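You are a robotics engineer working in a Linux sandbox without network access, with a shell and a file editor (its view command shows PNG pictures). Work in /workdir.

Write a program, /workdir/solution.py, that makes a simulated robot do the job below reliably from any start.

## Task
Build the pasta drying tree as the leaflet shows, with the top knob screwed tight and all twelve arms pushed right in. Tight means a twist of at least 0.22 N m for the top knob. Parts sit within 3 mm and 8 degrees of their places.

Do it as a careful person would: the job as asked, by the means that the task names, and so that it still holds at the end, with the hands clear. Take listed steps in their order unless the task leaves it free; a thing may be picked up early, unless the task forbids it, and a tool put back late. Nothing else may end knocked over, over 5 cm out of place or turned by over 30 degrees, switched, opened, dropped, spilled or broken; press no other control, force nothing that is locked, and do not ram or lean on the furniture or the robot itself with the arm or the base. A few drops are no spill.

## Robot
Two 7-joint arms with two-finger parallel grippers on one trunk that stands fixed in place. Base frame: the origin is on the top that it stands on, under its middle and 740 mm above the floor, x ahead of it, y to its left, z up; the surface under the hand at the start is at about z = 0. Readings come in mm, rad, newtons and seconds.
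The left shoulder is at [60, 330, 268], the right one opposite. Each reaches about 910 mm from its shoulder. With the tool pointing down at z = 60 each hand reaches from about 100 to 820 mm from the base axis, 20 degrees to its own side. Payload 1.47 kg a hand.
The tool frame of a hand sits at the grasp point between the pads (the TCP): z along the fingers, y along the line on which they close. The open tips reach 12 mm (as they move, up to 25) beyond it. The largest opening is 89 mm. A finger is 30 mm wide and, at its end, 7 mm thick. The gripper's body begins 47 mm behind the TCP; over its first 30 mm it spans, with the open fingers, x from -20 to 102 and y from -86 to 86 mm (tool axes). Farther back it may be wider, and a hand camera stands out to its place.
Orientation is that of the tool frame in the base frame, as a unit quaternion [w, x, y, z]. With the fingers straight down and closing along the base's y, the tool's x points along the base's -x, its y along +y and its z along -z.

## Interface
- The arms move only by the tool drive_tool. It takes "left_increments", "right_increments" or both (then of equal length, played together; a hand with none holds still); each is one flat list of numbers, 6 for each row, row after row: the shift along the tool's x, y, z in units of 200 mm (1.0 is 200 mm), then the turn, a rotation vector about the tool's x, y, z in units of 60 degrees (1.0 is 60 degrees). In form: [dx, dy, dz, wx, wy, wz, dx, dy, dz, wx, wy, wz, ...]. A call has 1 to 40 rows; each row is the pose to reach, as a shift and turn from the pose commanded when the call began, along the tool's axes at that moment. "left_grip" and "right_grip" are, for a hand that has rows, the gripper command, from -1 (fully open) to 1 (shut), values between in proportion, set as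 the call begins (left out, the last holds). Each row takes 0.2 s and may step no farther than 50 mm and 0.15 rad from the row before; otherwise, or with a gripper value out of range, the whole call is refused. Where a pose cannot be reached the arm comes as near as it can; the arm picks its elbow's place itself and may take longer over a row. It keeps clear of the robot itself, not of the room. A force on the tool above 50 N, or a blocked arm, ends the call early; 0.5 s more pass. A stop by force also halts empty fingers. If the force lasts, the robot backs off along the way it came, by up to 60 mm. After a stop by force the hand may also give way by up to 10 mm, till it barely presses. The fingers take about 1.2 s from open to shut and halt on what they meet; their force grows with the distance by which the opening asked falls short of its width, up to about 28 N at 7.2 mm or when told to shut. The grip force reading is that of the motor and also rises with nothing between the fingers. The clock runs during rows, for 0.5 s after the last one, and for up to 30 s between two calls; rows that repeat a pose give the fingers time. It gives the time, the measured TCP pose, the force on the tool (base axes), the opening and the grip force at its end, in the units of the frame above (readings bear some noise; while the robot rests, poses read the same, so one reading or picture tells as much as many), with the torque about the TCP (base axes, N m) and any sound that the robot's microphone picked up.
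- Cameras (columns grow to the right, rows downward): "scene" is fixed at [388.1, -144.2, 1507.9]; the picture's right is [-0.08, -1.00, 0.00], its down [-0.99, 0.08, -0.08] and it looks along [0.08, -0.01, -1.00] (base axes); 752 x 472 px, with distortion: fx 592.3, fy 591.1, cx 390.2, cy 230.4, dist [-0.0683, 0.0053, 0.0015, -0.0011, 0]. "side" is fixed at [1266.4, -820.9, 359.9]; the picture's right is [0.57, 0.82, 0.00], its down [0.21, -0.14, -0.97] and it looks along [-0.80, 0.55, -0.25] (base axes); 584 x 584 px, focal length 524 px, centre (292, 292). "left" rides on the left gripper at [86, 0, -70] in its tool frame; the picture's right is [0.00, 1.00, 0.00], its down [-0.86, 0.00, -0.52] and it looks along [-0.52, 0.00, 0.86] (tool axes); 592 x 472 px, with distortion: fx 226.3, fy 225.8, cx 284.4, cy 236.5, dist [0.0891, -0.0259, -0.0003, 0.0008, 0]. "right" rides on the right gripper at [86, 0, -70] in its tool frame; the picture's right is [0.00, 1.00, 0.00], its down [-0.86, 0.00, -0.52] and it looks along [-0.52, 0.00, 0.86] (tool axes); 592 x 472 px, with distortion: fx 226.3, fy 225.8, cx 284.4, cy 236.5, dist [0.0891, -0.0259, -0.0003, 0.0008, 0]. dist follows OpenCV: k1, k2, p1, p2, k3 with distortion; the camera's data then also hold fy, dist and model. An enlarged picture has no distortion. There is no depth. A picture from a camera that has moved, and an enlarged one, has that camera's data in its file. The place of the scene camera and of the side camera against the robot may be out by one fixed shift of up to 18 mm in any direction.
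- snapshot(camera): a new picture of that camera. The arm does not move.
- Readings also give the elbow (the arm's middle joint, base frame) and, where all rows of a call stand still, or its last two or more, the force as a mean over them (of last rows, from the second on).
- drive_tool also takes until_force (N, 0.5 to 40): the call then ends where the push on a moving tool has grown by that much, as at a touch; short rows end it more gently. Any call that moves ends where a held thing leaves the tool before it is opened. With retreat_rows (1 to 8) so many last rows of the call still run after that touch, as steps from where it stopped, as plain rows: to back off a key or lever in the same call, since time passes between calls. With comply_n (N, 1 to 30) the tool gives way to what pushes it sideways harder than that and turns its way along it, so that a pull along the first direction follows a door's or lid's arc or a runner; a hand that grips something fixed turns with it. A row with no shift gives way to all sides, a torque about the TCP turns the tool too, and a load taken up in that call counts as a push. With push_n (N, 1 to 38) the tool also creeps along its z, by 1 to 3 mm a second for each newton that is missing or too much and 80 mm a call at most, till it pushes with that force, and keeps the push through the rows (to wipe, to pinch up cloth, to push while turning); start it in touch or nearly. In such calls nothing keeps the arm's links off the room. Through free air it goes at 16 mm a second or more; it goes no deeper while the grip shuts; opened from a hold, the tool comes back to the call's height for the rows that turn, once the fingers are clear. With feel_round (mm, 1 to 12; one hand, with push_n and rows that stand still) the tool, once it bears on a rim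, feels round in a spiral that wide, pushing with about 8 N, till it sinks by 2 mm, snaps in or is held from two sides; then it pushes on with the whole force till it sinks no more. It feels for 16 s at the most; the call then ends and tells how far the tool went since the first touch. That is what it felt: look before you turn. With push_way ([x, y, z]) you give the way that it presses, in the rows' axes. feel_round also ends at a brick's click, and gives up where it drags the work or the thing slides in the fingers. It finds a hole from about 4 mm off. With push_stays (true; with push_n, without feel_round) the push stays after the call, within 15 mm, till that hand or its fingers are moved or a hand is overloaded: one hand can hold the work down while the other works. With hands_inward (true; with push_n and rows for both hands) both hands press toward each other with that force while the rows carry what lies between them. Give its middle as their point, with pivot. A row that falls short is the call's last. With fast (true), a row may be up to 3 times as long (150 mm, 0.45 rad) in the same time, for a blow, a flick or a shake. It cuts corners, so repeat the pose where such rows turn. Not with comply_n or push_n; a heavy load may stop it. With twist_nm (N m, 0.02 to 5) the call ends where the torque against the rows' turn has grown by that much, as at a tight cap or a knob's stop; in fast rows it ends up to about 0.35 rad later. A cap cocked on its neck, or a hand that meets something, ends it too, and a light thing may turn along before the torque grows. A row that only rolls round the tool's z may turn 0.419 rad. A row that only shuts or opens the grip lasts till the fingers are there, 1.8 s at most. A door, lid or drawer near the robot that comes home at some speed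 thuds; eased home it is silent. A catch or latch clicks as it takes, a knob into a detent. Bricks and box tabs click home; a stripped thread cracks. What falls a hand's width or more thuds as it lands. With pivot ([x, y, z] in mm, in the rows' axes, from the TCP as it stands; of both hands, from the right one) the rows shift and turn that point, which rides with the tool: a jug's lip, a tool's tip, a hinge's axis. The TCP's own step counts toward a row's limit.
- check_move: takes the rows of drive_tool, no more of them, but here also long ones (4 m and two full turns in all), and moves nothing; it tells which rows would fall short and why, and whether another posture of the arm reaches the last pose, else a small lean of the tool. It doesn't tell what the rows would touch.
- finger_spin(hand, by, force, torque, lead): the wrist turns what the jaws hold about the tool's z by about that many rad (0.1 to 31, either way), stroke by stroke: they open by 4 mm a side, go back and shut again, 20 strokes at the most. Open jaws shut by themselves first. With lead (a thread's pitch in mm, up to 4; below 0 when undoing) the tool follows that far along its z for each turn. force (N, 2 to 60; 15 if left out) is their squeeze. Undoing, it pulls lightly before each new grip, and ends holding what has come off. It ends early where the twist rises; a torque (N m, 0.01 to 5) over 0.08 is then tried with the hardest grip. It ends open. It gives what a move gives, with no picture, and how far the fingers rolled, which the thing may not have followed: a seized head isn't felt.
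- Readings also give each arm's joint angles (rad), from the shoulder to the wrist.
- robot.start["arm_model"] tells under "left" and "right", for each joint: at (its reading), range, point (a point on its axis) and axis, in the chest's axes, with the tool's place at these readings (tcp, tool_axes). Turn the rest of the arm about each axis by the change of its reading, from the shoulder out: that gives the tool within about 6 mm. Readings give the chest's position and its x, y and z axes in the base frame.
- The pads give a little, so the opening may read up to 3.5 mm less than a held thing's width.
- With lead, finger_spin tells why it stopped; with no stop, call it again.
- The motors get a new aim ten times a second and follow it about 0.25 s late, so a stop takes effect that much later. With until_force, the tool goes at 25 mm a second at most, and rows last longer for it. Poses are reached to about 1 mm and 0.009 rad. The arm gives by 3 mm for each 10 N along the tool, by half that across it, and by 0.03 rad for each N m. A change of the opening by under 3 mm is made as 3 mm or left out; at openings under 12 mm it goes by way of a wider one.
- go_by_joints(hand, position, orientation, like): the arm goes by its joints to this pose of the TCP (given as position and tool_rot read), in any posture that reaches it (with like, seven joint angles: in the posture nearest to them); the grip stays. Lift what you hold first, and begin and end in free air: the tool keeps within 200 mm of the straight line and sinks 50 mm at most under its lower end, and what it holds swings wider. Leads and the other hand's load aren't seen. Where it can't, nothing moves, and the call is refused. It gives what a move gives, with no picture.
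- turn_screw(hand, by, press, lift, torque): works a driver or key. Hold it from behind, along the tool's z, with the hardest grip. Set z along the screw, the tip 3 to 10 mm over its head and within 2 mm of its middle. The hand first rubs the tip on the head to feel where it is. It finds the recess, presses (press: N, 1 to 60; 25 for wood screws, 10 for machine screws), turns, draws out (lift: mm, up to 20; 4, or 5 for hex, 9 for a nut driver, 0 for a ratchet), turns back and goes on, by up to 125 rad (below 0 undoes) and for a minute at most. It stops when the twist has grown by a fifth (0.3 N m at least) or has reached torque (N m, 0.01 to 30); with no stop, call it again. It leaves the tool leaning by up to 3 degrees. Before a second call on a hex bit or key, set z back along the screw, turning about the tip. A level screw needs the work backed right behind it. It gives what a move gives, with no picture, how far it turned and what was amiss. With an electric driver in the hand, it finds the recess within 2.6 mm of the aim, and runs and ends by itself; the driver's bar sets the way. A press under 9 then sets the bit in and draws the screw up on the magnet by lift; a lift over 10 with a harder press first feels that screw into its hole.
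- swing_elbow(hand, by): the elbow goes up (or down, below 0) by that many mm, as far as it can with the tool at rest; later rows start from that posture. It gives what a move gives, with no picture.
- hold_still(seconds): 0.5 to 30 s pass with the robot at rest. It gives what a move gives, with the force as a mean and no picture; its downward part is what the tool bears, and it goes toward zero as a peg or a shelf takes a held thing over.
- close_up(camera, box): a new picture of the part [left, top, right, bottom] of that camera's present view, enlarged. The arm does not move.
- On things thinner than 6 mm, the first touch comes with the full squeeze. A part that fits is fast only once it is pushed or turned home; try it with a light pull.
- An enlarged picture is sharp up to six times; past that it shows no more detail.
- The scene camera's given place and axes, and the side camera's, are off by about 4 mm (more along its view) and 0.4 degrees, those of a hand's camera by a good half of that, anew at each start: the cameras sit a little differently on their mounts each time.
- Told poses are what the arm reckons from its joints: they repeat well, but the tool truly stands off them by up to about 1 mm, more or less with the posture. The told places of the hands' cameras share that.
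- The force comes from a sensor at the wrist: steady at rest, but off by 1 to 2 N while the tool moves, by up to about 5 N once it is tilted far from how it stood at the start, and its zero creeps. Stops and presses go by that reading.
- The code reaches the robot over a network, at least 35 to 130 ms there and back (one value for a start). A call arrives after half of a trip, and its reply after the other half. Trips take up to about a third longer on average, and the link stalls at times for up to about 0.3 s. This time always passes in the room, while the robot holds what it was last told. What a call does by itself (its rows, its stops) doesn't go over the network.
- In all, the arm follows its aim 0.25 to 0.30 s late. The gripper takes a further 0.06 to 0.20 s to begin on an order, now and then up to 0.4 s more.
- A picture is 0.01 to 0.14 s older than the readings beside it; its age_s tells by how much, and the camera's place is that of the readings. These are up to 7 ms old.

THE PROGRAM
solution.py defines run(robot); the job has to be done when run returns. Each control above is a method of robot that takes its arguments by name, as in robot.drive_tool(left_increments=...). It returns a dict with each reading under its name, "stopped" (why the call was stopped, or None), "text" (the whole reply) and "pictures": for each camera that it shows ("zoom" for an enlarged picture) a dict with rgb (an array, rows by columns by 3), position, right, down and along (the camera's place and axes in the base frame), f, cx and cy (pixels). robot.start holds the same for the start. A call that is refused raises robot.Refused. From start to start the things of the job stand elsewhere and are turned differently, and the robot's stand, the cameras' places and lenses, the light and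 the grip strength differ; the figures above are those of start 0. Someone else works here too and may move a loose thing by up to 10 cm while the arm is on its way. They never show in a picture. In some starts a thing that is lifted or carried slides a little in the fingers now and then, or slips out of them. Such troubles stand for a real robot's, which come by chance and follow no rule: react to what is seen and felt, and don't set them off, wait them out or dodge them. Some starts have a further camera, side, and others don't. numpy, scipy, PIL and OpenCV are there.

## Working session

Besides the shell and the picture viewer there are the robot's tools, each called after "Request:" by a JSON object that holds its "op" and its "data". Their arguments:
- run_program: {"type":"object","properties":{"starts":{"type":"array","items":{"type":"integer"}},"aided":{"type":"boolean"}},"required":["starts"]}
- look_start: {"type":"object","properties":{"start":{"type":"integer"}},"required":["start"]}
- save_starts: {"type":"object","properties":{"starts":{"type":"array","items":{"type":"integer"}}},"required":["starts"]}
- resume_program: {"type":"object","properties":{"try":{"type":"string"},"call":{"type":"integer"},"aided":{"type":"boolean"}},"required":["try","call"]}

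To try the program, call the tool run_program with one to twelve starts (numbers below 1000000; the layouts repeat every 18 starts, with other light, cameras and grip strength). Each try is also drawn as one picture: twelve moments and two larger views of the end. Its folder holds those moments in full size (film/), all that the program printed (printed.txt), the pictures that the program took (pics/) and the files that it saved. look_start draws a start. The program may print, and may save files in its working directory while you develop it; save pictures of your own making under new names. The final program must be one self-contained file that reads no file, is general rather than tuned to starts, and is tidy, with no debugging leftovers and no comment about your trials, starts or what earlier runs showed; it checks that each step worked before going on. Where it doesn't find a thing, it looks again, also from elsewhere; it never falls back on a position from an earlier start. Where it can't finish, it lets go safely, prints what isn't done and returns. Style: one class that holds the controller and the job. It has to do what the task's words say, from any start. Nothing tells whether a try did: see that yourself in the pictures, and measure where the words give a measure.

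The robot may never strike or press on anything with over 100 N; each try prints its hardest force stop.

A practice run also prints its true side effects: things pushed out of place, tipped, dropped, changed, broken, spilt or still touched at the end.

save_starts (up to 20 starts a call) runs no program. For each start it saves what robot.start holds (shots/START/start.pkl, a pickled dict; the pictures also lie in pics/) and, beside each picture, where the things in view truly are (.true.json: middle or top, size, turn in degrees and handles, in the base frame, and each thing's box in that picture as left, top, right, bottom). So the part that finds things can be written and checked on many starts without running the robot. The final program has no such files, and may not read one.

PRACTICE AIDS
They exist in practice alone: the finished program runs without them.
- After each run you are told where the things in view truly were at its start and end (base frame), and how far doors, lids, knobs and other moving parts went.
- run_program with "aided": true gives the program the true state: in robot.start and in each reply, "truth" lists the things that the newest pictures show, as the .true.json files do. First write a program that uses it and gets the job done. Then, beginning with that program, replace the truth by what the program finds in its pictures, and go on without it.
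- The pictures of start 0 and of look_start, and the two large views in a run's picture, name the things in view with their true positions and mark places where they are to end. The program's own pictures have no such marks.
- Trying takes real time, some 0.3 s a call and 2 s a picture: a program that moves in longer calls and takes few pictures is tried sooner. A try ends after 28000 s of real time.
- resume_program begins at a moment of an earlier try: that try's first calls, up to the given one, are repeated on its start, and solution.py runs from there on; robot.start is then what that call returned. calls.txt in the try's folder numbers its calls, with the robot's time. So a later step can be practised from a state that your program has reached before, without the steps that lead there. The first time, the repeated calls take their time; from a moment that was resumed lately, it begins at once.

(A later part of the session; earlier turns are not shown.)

```bash
cd /workdir; awk '$1>=1149 && $1<=1200' runs/032_start104/log.txt | cut -c1-200; echo; awk '$1>=1342 && $1<=1550' runs/032_start104/log.txt | cut -c1-200 | head -130
```

```text
1149 1600 face 2 1.03
1159 1616   hold left arm 0.77 0.8 [-0.03 -0.05 -0.16 -0.04 -0.65  0.  ] tip [-0.73 -0.    0.75] 
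1160 1616   hold right arm 0.82 0.86 [ 0.11  0.05 -0.82 -0.09 -0.91  0.  ] tip [-0.86  0.15  0.44] 
1160 1616   locate left [-0.74  0.73  0.09] [-0.43 -0.51  1.95] [0.91 0.36 0.   0.29 0.4  0.38 0.12 0.35 0.92 0.49 0.92 0.77]
1160 1616   locate right [ 0.75 -0.47  0.47] [-0.25 -0.46  1.08] [0.9  0.25 0.71 0.   0.56 0.91 0.29 0.44 0.8  0.6  0.06 0.82]
1160 1616   locate left [-0.2  -0.04 -0.11] [-0.28  0.19 -0.04] [0.94 0.77]
1160 1616   locate right [0.02 0.22 0.15] [ 0.28 -0.1   0.63] [0.99 0.82]
1163 1621     10 [-0.8 -1.1 33.7  0.1  0.4 33.2] [-0.5  0.4 -0.2  0.2 -0.  -0. ] [0. 0. 0. 0. 0. 0.]
1164 1622     10 [-0.6 -0.3 31.6  0.4  0.4 31. ] [ 0.1  0.3 -0.1  0.2 -0.  -0. ] [ 0.1 -0.1 -0.1  0.1  0.1 -0.1]
1165 1623     10 [ 0.8  0.7 29.6 -0.1 -0.  28.9] [ 0.  -0.3 -0.1  0.1 -0.  -0. ] [ 0.  -0.1 -0.1  0.2  0.1 -0.2]
1166 1624     10 [ 0.   0.6 27.5 -0.1  0.3 26.7] [ 0.  -0.3 -0.1  0.2 -0.  -0. ] [0.  0.1 0.  0.3 0.8 0.6]
1167 1625     10 [-0.2  0.4 25.6  0.6  0.3 25.3] [ 0.2  0.3  0.4 -0.2 -0.1 -0. ] [0.3 1.7 2.4 0.5 1.4 2.5]
1167 1625 tap 0 0 ['left', 'right'] 58.0 50.96
1167 1625     18 [-0.2  0.4 25.6  0.6  0.3 25.3] [ 0.2  0.3  0.4 -0.2 -0.1 -0. ] [0.3 1.7 2.4 0.5 1.4 2.5]
1168 1626     18 [ 0.1  0.4 22.7 -0.1 -0.7 21.7] [ 0.2 -0.1 -0.1 -0.3  0.3 -0. ] [ 0.5  1.9  0.6  0.9  0.2 -0.1]
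1169 1627     18 [ 0.6  0.2 20.8 -0.9 -0.8 20. ] [-0.  -0.1 -0.2 -0.2  0.3 -0.1] [0.8 1.3 2.1 1.3 0.2 0.5]
1170 1628     18 [ 0.   0.1 21.2 -0.4  0.  18.4] [ 0.1 -0.1  0.1 -0.1  0.1  0.1] [ 0.7  1.8  2.5  0.9 -1.9  1.3]
1171 1629     18 [-0.3 -0.  20.7 -0.6  0.3 16.1] [ 0.   0.1 -0.1  0.1  0.2  0.1] [ 0.4  1.1  3.1  0.2 -0.3  1.9]
1171 1629     -3 [-0.3 -0.  20.7 -0.6  0.3 16.1] [ 0.   0.1 -0.1  0.1  0.2  0.1] [ 0.4  1.1  3.1  0.2 -0.3  1.9]
1172 1630     -3 [-0.5 -0.6 22.9  0.3  0.5 18.3] [-0.1  0.  -0.1  0.3 -0.3  0.1] [ 0.1  0.1 -0.1  0.1  0.1 -0.1]
1173 1631     -3 [ 0.1 -0.9 24.7  0.   0.3 19.8] [-0.2  0.1  0.1  0.1 -0.2  0.1] [ 0.1 -0.2 -0.3 -0.  -0.1 -0.3]
1174 1633     -3 [ 0.2 -1.2 25.7  0.2  0.6 21. ] [-0.5  0.1  0.2  0.2  0.3  0.1] [-0.5 -1.9 -0.6  0.1  0.2 -0.1]
1175 1634     -3 [-0.3 -0.2 26.9  0.9  0.2 23. ] [-0.2  0.2 -0.1 -0.1 -0.2 -0. ] [ 0.4 -2.8 -2.1  0.1  1.6 -0.8]
1176 1635     -3 [ 0.3  0.1 27.7  0.5 -0.8 24.3] [ 0.  -0.3 -0.1 -0.3 -0.2 -0. ] [ 0.3 -1.5 -0.8  0.3  0.3 -0.1]
1177 1636     -3 [ 0.9  0.3 28.7 -0.5 -0.1 25.2] [-0.  -0.2 -0.2  0.2  0.3  0.1] [-0.1 -2.  -0.9  0.1  0.  -0.3]
1178 1637     -3 [-0.3  0.5 29.5 -0.8 -0.1 27.4] [0.2 0.2 0.5 0.2 0.3 0.1] [ 0.4 -0.5 -0.8  0.1  0.3 -0.3]
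1179 1638     -3 [-0.1  0.9 31.4  0.1  0.3 28.4] [ 0.4  0.2  0.  -0.3 -0.2 -0.6] [ 0.   0.  -0.1  0.4  0.  -0.2]
1180 1639     -3 [ 0.6 -0.5 32.4  0.7 -0.1 30.4] [-0.3 -0.4  0.   0.1 -0.2  0.1] [-0.1  0.1 -0.3  0.1  0.  -0.2]
1180 1639 entered ['left', 'right'] 36.8 [3.11 1.91]
1182 1641     10 [-0.3  0.5 33.6 -1.4 -0.2 32.4] [0.1 0.1 0.1 0.  0.3 0.1] [0. 0. 0. 0. 0. 0.]
1183 1642     10 [-0.4  0.5 33.6  0.8  0.6 32.7] [ 0.1  0.1  0.1 -0.1 -0.1  0. ] [-0.1 -0.2 -0.1  0.   0.1  0. ]
1184 1643     10 [-0.4  0.2 30.9 -0.1 -0.4 30.4] [ 0.1  0.1 -0.3 -0.  -0.3  0.1] [-0.   0.1  0.3 -0.1  0.2  0.1]
1185 1644     10 [ 0.  -0.5 28.9 -0.3  0.3 28.5] [ 0.   0.2  0.  -0.2  0.3  0.2] [-0.1 -0.5  1.1  0.1 -0.5  0.9]
1186 1645     10 [ 0.1 -0.9 27.2  0.4 -0.1 26.1] [-0.3  0.2  0.2  0.1 -0.  -0.3] [-0.  -2.1  0.7  0.1  0.4  0.8]
1187 1646     10 [ 0.7 -0.6 26.4 -1.1 -0.3 26. ] [-0.2 -0.4 -0.3 -0.2 -0.  -0.2] [-0.4 -1.6  4.7 -0.3  0.   4.5]
1188 1647     10 [ 1.1 -0.2 25.8 -0.6  0.  26.7] [-0.2  0.1 -0.3 -0.5 -0.1 -0.2] [-0.7  0.  10.3 -0.5 -0.7  9.8]
1188 1647 tap 0 2.3 ['left', 'right'] 41.0 52.49
1188 1647     0 [ 1.1 -0.2 25.8 -0.6  0.  26.7] [-0.2  0.1 -0.3 -0.5 -0.1 -0.2] [-0.7  0.  10.3 -0.5 -0.7  9.8]
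1189 1648     0 [-0.5 -0.1 26.7  0.6  0.4 25.5] [ 0.2 -0.   0.1  0.5  0.4 -0.1] [ 0.3 -2.1  0.7 -0.1 -0.1  1.1]
1190 1649     0 [-0.5  0.3 26.8  0.5  0.1 25.4] [ 0.2 -0.   0.   0.4 -0.2  0.4] [ 0.6 -2.5  0.6  0.2  0.2  0.9]
1192 1652     10 [-0.3  3.1 31.8 -0.1 -0.1 32.9] [ 0.5  0.1  0.1 -0.   0.2 -0.1] [0. 0. 0. 0. 0. 0.]
1193 1653     10 [ 0.3  3.2 31.6 -0.  -0.1 32.8] [ 0.9 -0.   0.1 -0.   0.2 -0.1] [-0.2  2.8  0.6 -0.2  0.2 -0.1]
1194 1654     10 [ 0.5  1.5 31.6 -0.  -0.1 32.8] [ 0.1 -0.1 -0.  -0.   0.2 -0.1] [-0.2  3.1  0.6 -0.2  0.  -0.1]
1195 1655     10 [ 0.5  1.4 29.9 -0.2 -0.2 29.8] [ 0.1 -0.1 -0.  -0.1 -0.3 -0.1] [-0.   3.3  2.3 -0.1  0.1  0.3]
1196 1656     10 [ 0.4  0.6 29.8  0.  -0.3 27.8] [ 0.1 -0.1 -0.  -0.1 -0.3 -0.1] [-0.1  3.2  2.1 -0.1  0.   0.3]
1197 1657     10 [ 0.1 -0.2 30.1 -0.4  0.4 25.9] [ 0.1 -0.1 -0.  -0.2  0.2  0.4] [-0.   2.9  1.7 -0.1 -0.1  0.1]
1198 1658     10 [ 0.1 -0.8 30.1 -0.3 -0.3 25.9] [ 0.1 -0.1 -0.  -0.   0.2 -0.1] [ 0.2  2.9  1.5 -0.4 -0.1  0.1]
1199 1659     10 [ 0.2 -1.8 30.7  0.6  0.4 25.8] [-0.2  0.  -0.2 -0.2 -0.3 -0.1] [ 0.1  2.3  0.8 -0.1 -0.2  0.1]
1200 1660     10 [-0.6 -2.1 30.5  0.3 -0.6 25.8] [-0.4 -0.1 -0.1 -0.1 -0.3 -0.1] [ 0.6  1.5  1.3 -0.2 -0.2  0.4]

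1342 1811 == push in 2 arms cpu 54 real 3167 mem 327
1342 1811 pair 2 -45 2.52
1342 1811 face 2 0.8
1346 1814   hold left arm 0.76 0.81 [ 0.58 -0.04  0.23 -0.08 -1.22 -0.  ] tip [-0.75  0.04  1.92] 
1347 1814   hold right arm 0.82 0.84 [ 0.41  0.01 -0.41 -0.02 -0.73  0.  ] tip [-0.38  0.03  0.6 ] 
1347 1814   locate left [-1.06  0.7  -0.24] [-0.45  0.54 -0.67] [0.92 0.47 0.   0.41 0.15 0.33 0.13 0.87 0.26 0.95 0.58 0.76]
1347 1814   locate right [ 0.54 -0.45  0.41] [-0.03 -0.76 -1.5 ] [0.9  0.1  0.76 0.   0.46 0.87 0.15 0.46 0.91 0.5  0.08 0.82]
1347 1814   locate left [0.07 0.07 0.16] [-0.25  0.24 -0.08] [0.95 0.76]
1347 1814   locate right [-0.06  0.22  0.32] [ 0.23 -0.21  0.59] [0.97 0.82]
1350 1820     10 [-0.3  0.6 32.8 -0.1 -0.1 33.8] [-0.1 -0.  -0.2  0.   0.1 -0.2] [0. 0. 0. 0. 0. 0.]
1351 1820     10 [-0.4 -0.5 30.9  0.1 -0.3 31.4] [-0.1 -0.  -0.2  0.1  0.1 -0.1] [ 0.   0.3  0.  -0.2 -0.1 -0.1]
1352 1822     10 [ 0.4 -0.1 28.6  0.2  0.5 29.5] [ 0.   0.  -0.2 -0.1 -0.4  0.3] [ 0.2  0.2  0.3  0.1 -0.1 -0.2]
1353 1822     10 [-0.5 -0.3 26.5  0.1  0.8 27.1] [-0.1 -0.1  0.3  0.1  0.1 -0.1] [ 0.4  0.3  0.8 -0.1 -0.3  0.1]
1354 1824     10 [ 0.2  0.5 24.7  0.1 -0.2 25.2] [ 0.1  0.2  0.2  0.1  0.1 -0.1] [-0.1 -0.3  0.6  0.1 -0.1  0.2]
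1354 1824 tap 0 0 ['left', 'right'] 58.0 49.91
1354 1824     18 [ 0.2  0.5 24.7  0.1 -0.2 25.2] [ 0.1  0.2  0.2  0.1  0.1 -0.1] [-0.1 -0.3  0.6  0.1 -0.1  0.2]
1355 1824     18 [-0.   1.1 23.2 -0.1 -0.4 23.2] [ 0.2  0.1  0.3  0.1 -0.1  0.3] [0.8 0.7 2.4 1.1 0.  0.5]
1356 1826     18 [-0.8 -0.4 23.4 -0.3 -0.2 21. ] [-0.2  0.2 -0.4  0.1 -0.  -0.2] [-0.4  0.9  1.4  0.   0.   0. ]
1357 1827     18 [-0.7 -0.8 24.6  0.1 -0.2 19.7] [-0.   0.3  0.1 -0.3 -0.  -0. ] [-0.5  0.3  3.4 -0.4 -0.9  3.1]
1358 1828     18 [ 0.2 -0.7 24.2 -0.5 -0.2 19.6] [-0.3 -0.   0.  -0.5  0.  -0. ] [-1.6  1.3  7.9 -0.9 -1.4  6.7]
1359 1829     18 [ 0.7 -0.9 24.4 -1.   0.4 19.3] [-0.3  0.1 -0.2 -0.3 -0.1  0.1] [-1.5  1.4 12.6 -1.  -1.7 11.4]
1360 1830     18 [ 1.  -1.  24.3 -0.9  0.3 19.4] [-0.4  0.  -0.2 -0.4 -0.2  0.1] [-1.9  2.8 17.5 -1.3 -0.3 15.8]
1361 1831     18 [ 0.5 -1.1 24.6 -0.3  0.3 19.2] [-0.1 -0.2 -0.3 -0.4 -0.2  0.1] [-1.9  1.7 18.4 -1.8 -0.3 17.2]
1361 1831     -3 [ 0.5 -1.1 24.6 -0.3  0.3 19.2] [-0.1 -0.2 -0.3 -0.4 -0.2  0.1] [-1.9  1.7 18.4 -1.8 -0.3 17.2]
1362 1832     -3 [-0.6 -1.3 25.3  0.4  0.2 18.3] [ 0.  -0.2  0.1  0.7  0.3 -0.2] [-0.7 -0.4  9.7 -0.5 -0.3  8.9]
1363 1833     -3 [-0.4  3.2 25.7  0.9 -0.1 17.6] [ 0.7 -0.2  0.4  0.7  0.2 -0.1] [-0.2 -0.3  0.9  0.2  0.1  0.9]
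1364 1834     -3 [ 0.6  1.4 28.2  0.9  0.3 19.5] [ 0.2 -0.3  0.3  0.2  0.2  0.4] [-0.2  0.4  0.5 -0.1  2.6  0.7]
1365 1835     -3 [-0.6  1.2 29.6  0.3 -0.1 21.2] [ 0.3  0.4 -0.2  0.5 -0.4 -0.2] [-0.3  0.4  0.1  0.2 -0.1 -0.4]
1366 1836     -3 [-0.7  0.2 30.9  0.7 -0.2 22.4] [-0.  -0.  -0.1 -0.1  0.1 -0.2] [-0.1  0.3  0.1  0.3 -0.2 -0.1]
1367 1837     -3 [ 0.5  0.2 33.2  0.1 -0.3 24.5] [-0.  -0.  -0.1 -0.1  0.1  0.3] [ 0.1  0.5 -0.1  0.3  0.2 -0.2]
1368 1838     -3 [ 0.  -0.1 34.5 -0.3 -0.5 25.9] [-0.  -0.  -0.1 -0.1  0.1 -0.2] [-0.1  0.2  0.2  0.2  0.  -0.2]
1369 1839     -3 [-0.2 -0.3 36.6 -0.5 -0.1 27.5] [-0.  -0.  -0.1  0.   0.1 -0.2] [ 0.1  0.6 -0.   0.3  0.  -0.3]
1370 1840     -3 [-0.5 -0.6 37.9  0.6  0.3 28.2] [-0.  -0.  -0.1  0.4 -0.4  0.4] [ 0.1  0.6 -0.2  0.4 -0.1 -0. ]
1370 1840 entered ['left', 'right'] 43.75 [18.42 17.15]
1372 1842     10 [ 0.3 -0.1 33.7 -0.3  0.1 33.8] [-0.2  0.  -0.  -0.2  0.  -0.1] [0. 0. 0. 0. 0. 0.]
1373 1843     10 [-0.4  0.5 30.9  0.3 -0.  31.8] [ 0.4  0.1  0.  -0.2  0.  -0.1] [-0.1  0.1  0.  -0.1  0.3  0.4]
1374 1844     10 [ 0.3  0.4 29.5 -0.6 -0.2 29.5] [ 0.4 -0.1  0.1 -0.2  0.  -0.1] [-0.1 -0.2  0.  -0.1  0.3  0.6]
1375 1845     10 [ 0.3 -0.3 27.1 -0.2  0.7 27.8] [-0.3  0.   0.   0.3  0.1  0. ] [-0.1 -0.1  0.1  0.1  0.4  0.6]
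1376 1846     10 [ 0.5 -0.5 25.7 -0.6  0.5 27.1] [-0.3 -0.1  0.   0.1 -0.   0. ] [0.1 0.3 3.3 0.1 1.4 3.8]
1377 1847     10 [ 1.  -0.5 25.1 -1.   0.2 27.9] [-0.1  0.2 -0.1 -0.3 -0.1 -0.1] [-0.5  0.3  8.1 -0.4  0.2  8.5]
1378 1848     10 [ 0.9 -0.3 25.1 -0.6  0.2 27.8] [-0.2  0.2 -0.1 -0.4 -0.1 -0. ] [-0.9  0.4 11.4 -0.6  0.1 11.5]
1378 1848 tap 0 2.3 ['left', 'right'] 44.55 52.94
1378 1848     0 [ 0.9 -0.3 25.1 -0.6  0.2 27.8] [-0.2  0.2 -0.1 -0.4 -0.1 -0. ] [-0.9  0.4 11.4 -0.6  0.1 11.5]
1379 1849     0 [-1.2 -0.3 25.2  1.9 -1.2 26.6] [ 0.  -0.2  0.2  0.1 -0.   0. ] [ 0.3 -2.  -0.2 -0.1  0.3  0.4]
1381 1851     10 [ 0.2  3.7 32.2  0.2 -0.2 33.4] [ 0.8  0.1  0.   0.1 -0.   0.1] [0. 0. 0. 0. 0. 0.]
1382 1852     10 [-0.1  1.4 32.  -0.8  0.7 33.1] [ 0.5 -0.1 -0.1  0.1 -0.   0.1] [-0.1  0.7  0.9 -0.1  0.3  0.3]
1383 1853     10 [ 0.2  0.9 31.8  0.3  0.6 32.4] [ 0.3 -0.1 -0.1  0.1 -0.   0.1] [-0.1  0.5  1.  -0.2  0.2  0.2]
1384 1854     10 [ 0.4 -0.1 31.  -0.4 -0.2 30.3] [-0.1  0.3  0.4  0.1 -0.   0.1] [-0.4  0.6  2.  -0.1  0.1  0.3]
1385 1855     10 [ 0.2 -0.3 30.9 -0.2 -0.6 28.2] [-0.1 -0.  -0.2  0.1 -0.   0.1] [-0.3  0.2  2.1 -0.3  0.2  0.4]
1386 1856     10 [-0.1 -0.5 30.6 -0.4  0.5 25.9] [-0.1 -0.  -0.2  0.1  0.5 -0.4] [-0.1  0.2  2.  -0.4  0.3  0.4]
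1387 1857     10 [-0.2 -0.6 30.7  0.1  0.2 26.1] [-0.1 -0.  -0.2  0.  -0.  -0. ] [-0.   0.   1.8 -0.1  0.2  0.6]
1388 1858     10 [ 0.3 -0.9 31.7  0.3  0.2 26.1] [-0.4 -0.2  0.3 -0.  -0.   0.1] [-0.  -1.1  1.8 -0.1  0.3  0.5]
1389 1859     10 [ 0.3 -0.7 31.5  0.3 -0.8 25.8] [-0.  -0.2  0.2 -0.  -0.   0.1] [-0.2 -0.7  2.2  0.   0.2  0.6]
1390 1860     10 [-0.3 -0.6 31.7 -0.7  0.8 23.4] [-0.   0.2 -0.2 -0.  -0.   0.1] [-0.1 -2.   2.7 -0.1  0.5  1.3]
1391 1861     10 [-0.5 -0.3 30.9  0.7  0.4 22.5] [-0.   0.2 -0.2  0.  -0.2 -0.3] [ 0.1 -2.1  4.2  0.2  0.7  3.1]
1392 1862     10 [ 0.7  0.1 30.9 -0.6  0.1 22.3] [-0.1  0.   0.1 -0.3  0.3  0.2] [-0.5 -1.6  8.4  0.6  1.4  7.5]
1393 1863     10 [ 0.3  0.  31.3 -0.7  0.2 22. ] [-0.1 -0.1  0.1 -0.5 -0.1  0.1] [-0.4 -1.2 11.2 -0.3  0.1 10.6]
1393 1863 tap 0 -2.3 ['left', 'right'] 44.55 53.26
1393 1863     0 [ 0.3  0.  31.3 -0.7  0.2 22. ] [-0.1 -0.1  0.1 -0.5 -0.1  0.1] [-0.4 -1.2 11.2 -0.3  0.1 10.6]
1394 1864     0 [-0.8  0.1 31.9  0.3 -0.5 21.5] [-0.1 -0.1  0.2  0.2 -0.   0.1] [ 0.7 -2.7  2.  -0.2  1.2  2.1]
1395 1865     0 [-0.3  0.4 32.2  0.3 -1.1 22.3] [ 0.2  0.   0.1  0.1  0.  -0. ] [ 0.1 -1.9 -0.1 -0.2  0.5  0.2]
1397 1868     10 [-1.8 -4.3 33.8 -0.4  0.8 32.8] [-0.7  0.2 -0.5  0.3  0.1 -0.4] [0. 0. 0. 0. 0. 0.]
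1398 1869     10 [-1.3 -3.2 33.6 -0.5  0.6 32.8] [-0.6  0.3 -0.4  0.2  0.1  0.1] [-0.3 -0.9 -0.6  0.1  0.  -0.1]
1399 1870     10 [-0.3 -1.7 33.4  0.8 -0.6 32.2] [-0.3 -0.1  0.  -0.3  0.   0.1] [-0.5 -0.7 -0.3  0.2 -0.2  0.1]
1400 1871     10 [ 0.9  1.1 30.9 -0.6 -0.8 30.4] [-0.1  0.1  0.1 -0.3  0.   0.1] [-0.8 -1.5  1.5  0.3 -0.2  0.1]
1401 1872     10 [ 1.4  3.1 31.3 -0.4  0.2 28.6] [ 0.3 -0.   0.2  0.2  0.1  0.1] [-0.6  0.4  2.5  0.2 -0.1  0.2]
1402 1873     10 [ 0.2  3.3 31.5  0.2  1.  26.2] [ 0.7  0.   0.1  0.3  0.1 -0.4] [-0.1  2.8  3.5  0.3  0.   0.3]
1403 1874     10 [ 0.8  1.6 32.4  0.3 -0.7 24.2] [ 0.4 -0.5  0.1 -0.3  0.   0.1] [-0.1  4.4  3.5  0.1 -0.1  0.9]
1404 1875     10 [ 1.1  1.  33.4 -0.1 -0.3 23. ] [ 0.2 -0.1  0.2 -0.1 -0.3  0.1] [-0.1  5.2  7.3  0.7 -0.9  4.4]
1405 1876     10 [-0.6 -0.4 31.3  0.5  0.1 20.7] [ 0.1 -0.1  0.1 -0.1 -0.2  0.2] [ 0.5  4.   4.7  0.6 -0.5  3.7]
1406 1877     10 [-0.6 -1.  29.5 -0.2  0.6 16.5] [-0.1  0.1 -0.3  0.4  0.3 -0.3] [-0.4  3.   2.6 -0.7 -0.5  0.2]
1407 1878     10 [-0.7 -1.4 30.4 -0.3  0.4 15. ] [-0.1  0.3 -0.2  0.2 -0.1 -0.3] [-1.3  1.4  2.4 -0.8  0.   0.7]
1408 1879     10 [-0.6 -1.7 30.4 -0.  -0.2 12.9] [-0.5  0.3 -0.2 -0.1 -0.   0.1] [-0.4 -0.2  2.7 -0.4  1.   1.1]
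1409 1880     10 [-0.1 -0.6 29.1 -0.2 -0.5 11. ] [-0.2 -0.1  0.4 -0.3  0.1  0.1] [-0.8 -0.4  3.  -0.7  0.2  0.6]
1410 1881     10 [-0.1 -0.1 30.2 -0.1 -0.1  8.7] [-0.1  0.2 -0.1  0.  -0.   0.2] [-1.7  0.2  3.6 -1.3 -0.7  2.1]
1410 1881 tap 2 1.2 ['left', 'right'] 44.55 38.94
1410 1881     18 [-0.1 -0.1 30.2 -0.1 -0.1  8.7] [-0.1  0.2 -0.1  0.  -0.   0.2] [-1.7  0.2  3.6 -1.3 -0.7  2.1]
1411 1882     18 [ 0.3  0.  30.  -0.1 -0.   7.9] [-0.1  0.2 -0.1 -0.1  0.1 -0.3] [-1.4  0.6  5.6 -1.8 -0.7  4.4]
1411 1882     -3 [ 0.3  0.  30.  -0.1 -0.   7.9] [-0.1  0.2 -0.1 -0.1  0.1 -0.3] [-1.4  0.6  5.6 -1.8 -0.7  4.4]
1412 1883     -3 [-0.8  0.7 30.7  0.9  0.3  7.1] [ 0.3 -0.2 -0.1  0.2  0.1  0.1] [-0.6 -0.9 -3.5 -0.8  1.1 -3.1]
1412 1883 entered [] 37.9 [5.61 4.35]
1412 1883     30 [-0.8  0.7 30.7  0.9  0.3  7.1] [ 0.3 -0.2 -0.1  0.2  0.1  0.1] [-0.6 -0.9 -3.5 -0.8  1.1 -3.1]
1413 1884     30 [ 0.4  0.9 29.8  0.1  0.3  8.4] [ 0.1 -0.2 -0.2  0.4 -0.1  0.2] [-1.   0.1 -0.3 -0.5 -0.1 -2.3]
1414 1885     30 [ 0.7  1.  29.6 -0.2  0.1  9.6] [ 0.1 -0.2  0.4 -0.1 -0.1  0.1] [-0.2  2.4  3.3 -0.1 -0.2  0.6]
1415 1886     30 [ 0.3  0.5 30.6  0.1  0.3  7.4] [ 0.  -0.1  0.3 -0.2 -0.1 -0.4] [-0.1  2.6  3.4  0.2  0.   1.7]
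1416 1887     30 [ 0.8 -0.4 30.1 -0.5  0.4  6.7] [-0.  -0.1 -0.1 -0.2 -0.  -0.3] [-0.5  2.9  6.  -0.5  0.8  4.4]
1417 1888     30 [ 1.2 -0.7 30.1 -0.8  0.4  6.7] [-0.  -0.2 -0.1 -0.2 -0.2  0.3] [-0.   2.6  9.7  0.   0.2  8.6]
1418 1889     30 [ 0.8 -0.6 30.1 -0.6  0.4  6.6] [ 0.   0.1 -0.2 -0.5 -0.1  0.3] [-0.2  2.8 13.4 -0.1  0.  12. ]
1419 1890     30 [ 1.  -0.8 30.  -0.5  0.2  6.7] [-0.2 -0.1  0.2 -0.4 -0.1  0.1] [-0.8  3.  18.1 -0.1  0.3 17. ]
1420 1891     30 [ 1.3 -0.7 30.2 -0.9  0.1  6.3] [-0.2 -0.1  0.2 -0.4 -0.1  0.1] [-1.2  3.4 21.7 -0.3  1.5 21.1]
1421 1892     30 [ 1.1 -1.2 30.1 -0.4  0.3  6.5] [-0.5 -0.1 -0.3 -0.3 -0.2 -0.1] [-0.7  4.2 26.3 -0.5  0.  25.3]
1422 1893     30 [ 0.8 -1.5 29.9  0.2  0.3  6.2] [-0.4 -0.  -0.2 -0.4 -0.3 -0.1] [-1.2  4.9 29.4 -0.8  1.2 28.2]
1423 1894     30 [ 0.4 -1.  28.3  0.4 -0.5  3. ] [-0.1 -0.2 -0.3 -0.2 -0.1 -0.1] [-1.1  3.7 27.  -1.2  0.6 24.6]
1424 1895     30 [ 0.9 -1.2 28.5 -0.5  0.4  2.4] [-0.3 -0.2  0.1 -0.   0.1 -0.1] [-0.6  2.8 28.6 -0.2 -0.4 27. ]
1425 1896     30 [ 0.7 -1.  28.2 -0.1  0.9  0.9] [-0.1 -0.1  0.  -0.1 -0.2  0.3] [-0.9  2.9 30.  -1.3  0.8 27.8]
1426 1897     30 [ 0.5 -1.2 28.4  0.   0.3 -0.4] [-0.2 -0.2  0.1  0.1  0.1 -0.1] [-0.3  1.2 28.1  0.7  1.2 27.3]
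1427 1898     30 [ 0.3 -1.1 28.1 -0.3  0.  -2. ] [-0.1  0.2  0.   0.1  0.2 -0.3] [-0.1  2.  29.8  0.1  1.  28.6]
1428 1899     30 [ 0.1 -1.1 27.8  0.4 -0.1 -2.6] [-0.3  0.2 -0.  -0.1 -0.2  0.3] [-0.3  1.  29.4  0.   1.1 28.6]
1429 1900     30 [-0.2 -1.  27.8  0.4 -0.  -3.3] [ 0.  -0.3 -0.  -0.1 -0.2  0.3] [-0.4  0.9 29.6 -0.   1.  28.5]
1430 1901     30 [-0.  -0.9 26.8  0.2 -0.1 -3.9] [-0.2  0.2 -0.1 -0.1  0.1 -0.2] [ 0.1  0.6 29.8  0.   0.8 28.3]
1430 1901     0 [-0.  -0.9 26.8  0.2 -0.1 -3.9] [-0.2  0.2 -0.1 -0.1  0.1 -0.2] [ 0.1  0.6 29.8  0.   0.8 28.3]
1431 1902     0 [-1.4 -1.1 28.3  0.8 -0.1 -5.2] [ 0.   0.   0.   0.3  0.2 -0.2] [ 1.1 -2.1 21.2  0.6  2.2 21.6]
1432 1903     0 [-2.  -0.6 28.4  1.6  0.2 -5.3] [0.2 0.1 0.1 0.6 0.2 0.1] [ 1.2 -4.3 10.9  0.9  3.1 11.9]
1433 1904     0 [-2.7  3.2 28.2  1.2  1.2 -5.2] [ 0.6  0.2  0.1  1.1  0.  -0.2] [ 1.9 -7.2  5.5  2.   4.3  5.8]
1434 1905     0 [-2.7  5.8 28.2  0.1  0.4 -5.2] [0.9 0.1 0.3 0.9 0.3 0. ] [ 0.6 -4.7 -0.1  1.2  3.1 -0.5]
1441 1911   locate left [-3.14 -3.73  0.08] [-0.2   0.86  0.97] [0.84 0.57 0.2  0.45 0.25 0.26 0.58 0.89 0.34 0.83 0.53]
1441 1911 inspect left [21.48  0.62 -0.73] [0.81 0.79 0.93 0.73]
1441 1911   locate right [-1.55 -5.05 -0.28] [-0.08 -0.84  0.71] [0.89 0.05 0.7  0.1  0.38 0.74 0.41 0.34 0.76 0.88 0.92]
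1441 1911 inspect right [13.63  1.61 -0.13] [0.82 0.82 0.86 0.76]
1444 1916     4 [ 0.1 -1.1  4.  -0.2 -0.4  4.5] [-0.5 -0.1  0.1  0.  -0.1  0.1] [0. 0. 0. 0. 0. 0.]
1445 1917     4 [ 0.1 -0.   2.1  0.1 -0.2  2.4] [ 0.1 -0.1  0.2  0.  -0.1  0.1] [-0.   0.1 -0.1  0.  -0.1  0.1]
1446 1918     4 [-0.7  0.5 -0.7  0.6  0.2  0.1] [ 0.2  0.1 -0.1 -0.1 -0.1  0.2] [-0.1  0.   0.1  0.1 -0.2  0.2]
1447 1919     4 [-0.4  0.3 -2.6 -0.9  0.5 -1.6] [ 0.2  0.1 -0.1  0.   0.5 -0.4] [0.2 0.  0.2 0.  0.  0.1]
1448 1920     4 [ 0.2 -0.5 -3.3 -0.5  0.3 -2.3] [ 0.   0.1 -0.2 -0.2 -0.2  0.2] [-0.1  0.2  3.3 -0.2  0.   3.9]
1449 1921     37 [ 0.4 -1.8 17.9  0.5 -0.9 11.6] [-0.4 -0.2  0.1 -0.2 -0.2 -0.4] [-0.1 -1.   3.   0.2 -0.2  4.1]
1450 1922     37 [ 1.1 -2.  17.7 -0.9  0.2 11.6] [-0.5 -0.3  0.1 -0.3  0.1  0.3] [-0.2 -0.8  7.3  0.2 -0.1  8.5]
1451 1923     37 [ 1.5 -1.  17.3 -0.1 -0.1 11.9] [-0.2  0.   0.1 -0.4 -0.2  0.1] [-0.3 -0.2 11.3  0.2 -0.3 12.4]
1452 1924     37 [ 0.3  0.7 16.5  0.  -1.  12.4] [ 0.4  0.1  0.1 -0.4 -0.3 -0.1] [-0.2  0.5 14.9 -0.  -0.1 15.2]
1453 1925     37 [ 2.  -1.3 16.2 -1.1 -0.2 12.4] [-0.2 -0.2 -0.3 -0.3  0.  -0. ] [-0.4  0.2 20.4 -0.2 -1.1 20.5]
1454 1926     37 [ 2.2 -2.  16.3 -0.6 -0.1 12.2] [-0.3 -0.3 -0.3 -0.4 -0.1  0. ] [-0.6  0.7 25.   0.1 -1.6 24.7]
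1455 1927     37 [ 0.7 -1.9 16.3 -0.6 -0.6 12. ] [-0.2  0.  -0.  -0.6 -0.2  0.1] [-0.8  0.5 29.6  0.1 -1.6 29.5]
1456 1928     37 [ 0.9 -2.4 15.7 -0.2 -0.1 12.3] [-0.3 -0.1 -0.1 -0.4 -0.2  0.3] [-1.2  0.6 34.4  0.1 -2.  34.4]
1457 1929     37 [ 0.8 -2.9 15.3  0.2  0.3 12.2] [-0.4 -0.1 -0.2 -0.3 -0.4  0.1] [-1.4 -0.1 37.3  0.2 -2.3 37.5]
1457 1929 pressed [15.31 12.22] 27.53 [37.35 37.48]
1457 1929     45 [ 0.8 -2.9 15.3  0.2  0.3 12.2] [-0.4 -0.1 -0.2 -0.3 -0.4  0.1] [-1.4 -0.1 37.3  0.2 -2.3 37.5]
1458 1930     45 [ 2.  -2.8 15.  -0.7  0.7 12.2] [-0.3 -0.5 -0.  -0.2 -0.1 -0.1] [-1.3 -1.5 40.6  0.  -2.4 42.1]
1459 1931     45 [ 1.1 -2.9 14.3 -1.2  0.  12.5] [-0.3  0.1 -0.4 -0.4 -0.2  0. ] [-1.3 -1.8 45.3  0.3 -2.3 46.8]
1459 1931 pressed [14.31 12.52] 26.83 [45.34 46.81]
1459 1931     0 [ 1.1 -2.9 14.3 -1.2  0.  12.5] [-0.3  0.1 -0.4 -0.4 -0.2  0. ] [-1.3 -1.8 45.3  0.3 -2.3 46.8]
1460 1932     0 [-0.6 -0.3 13.7  0.6  0.1 13.2] [ 0.1 -0.1  0.2  0.3  0.1  0.2] [-0.5 -4.4 34.3  0.2 -1.6 38.4]
```

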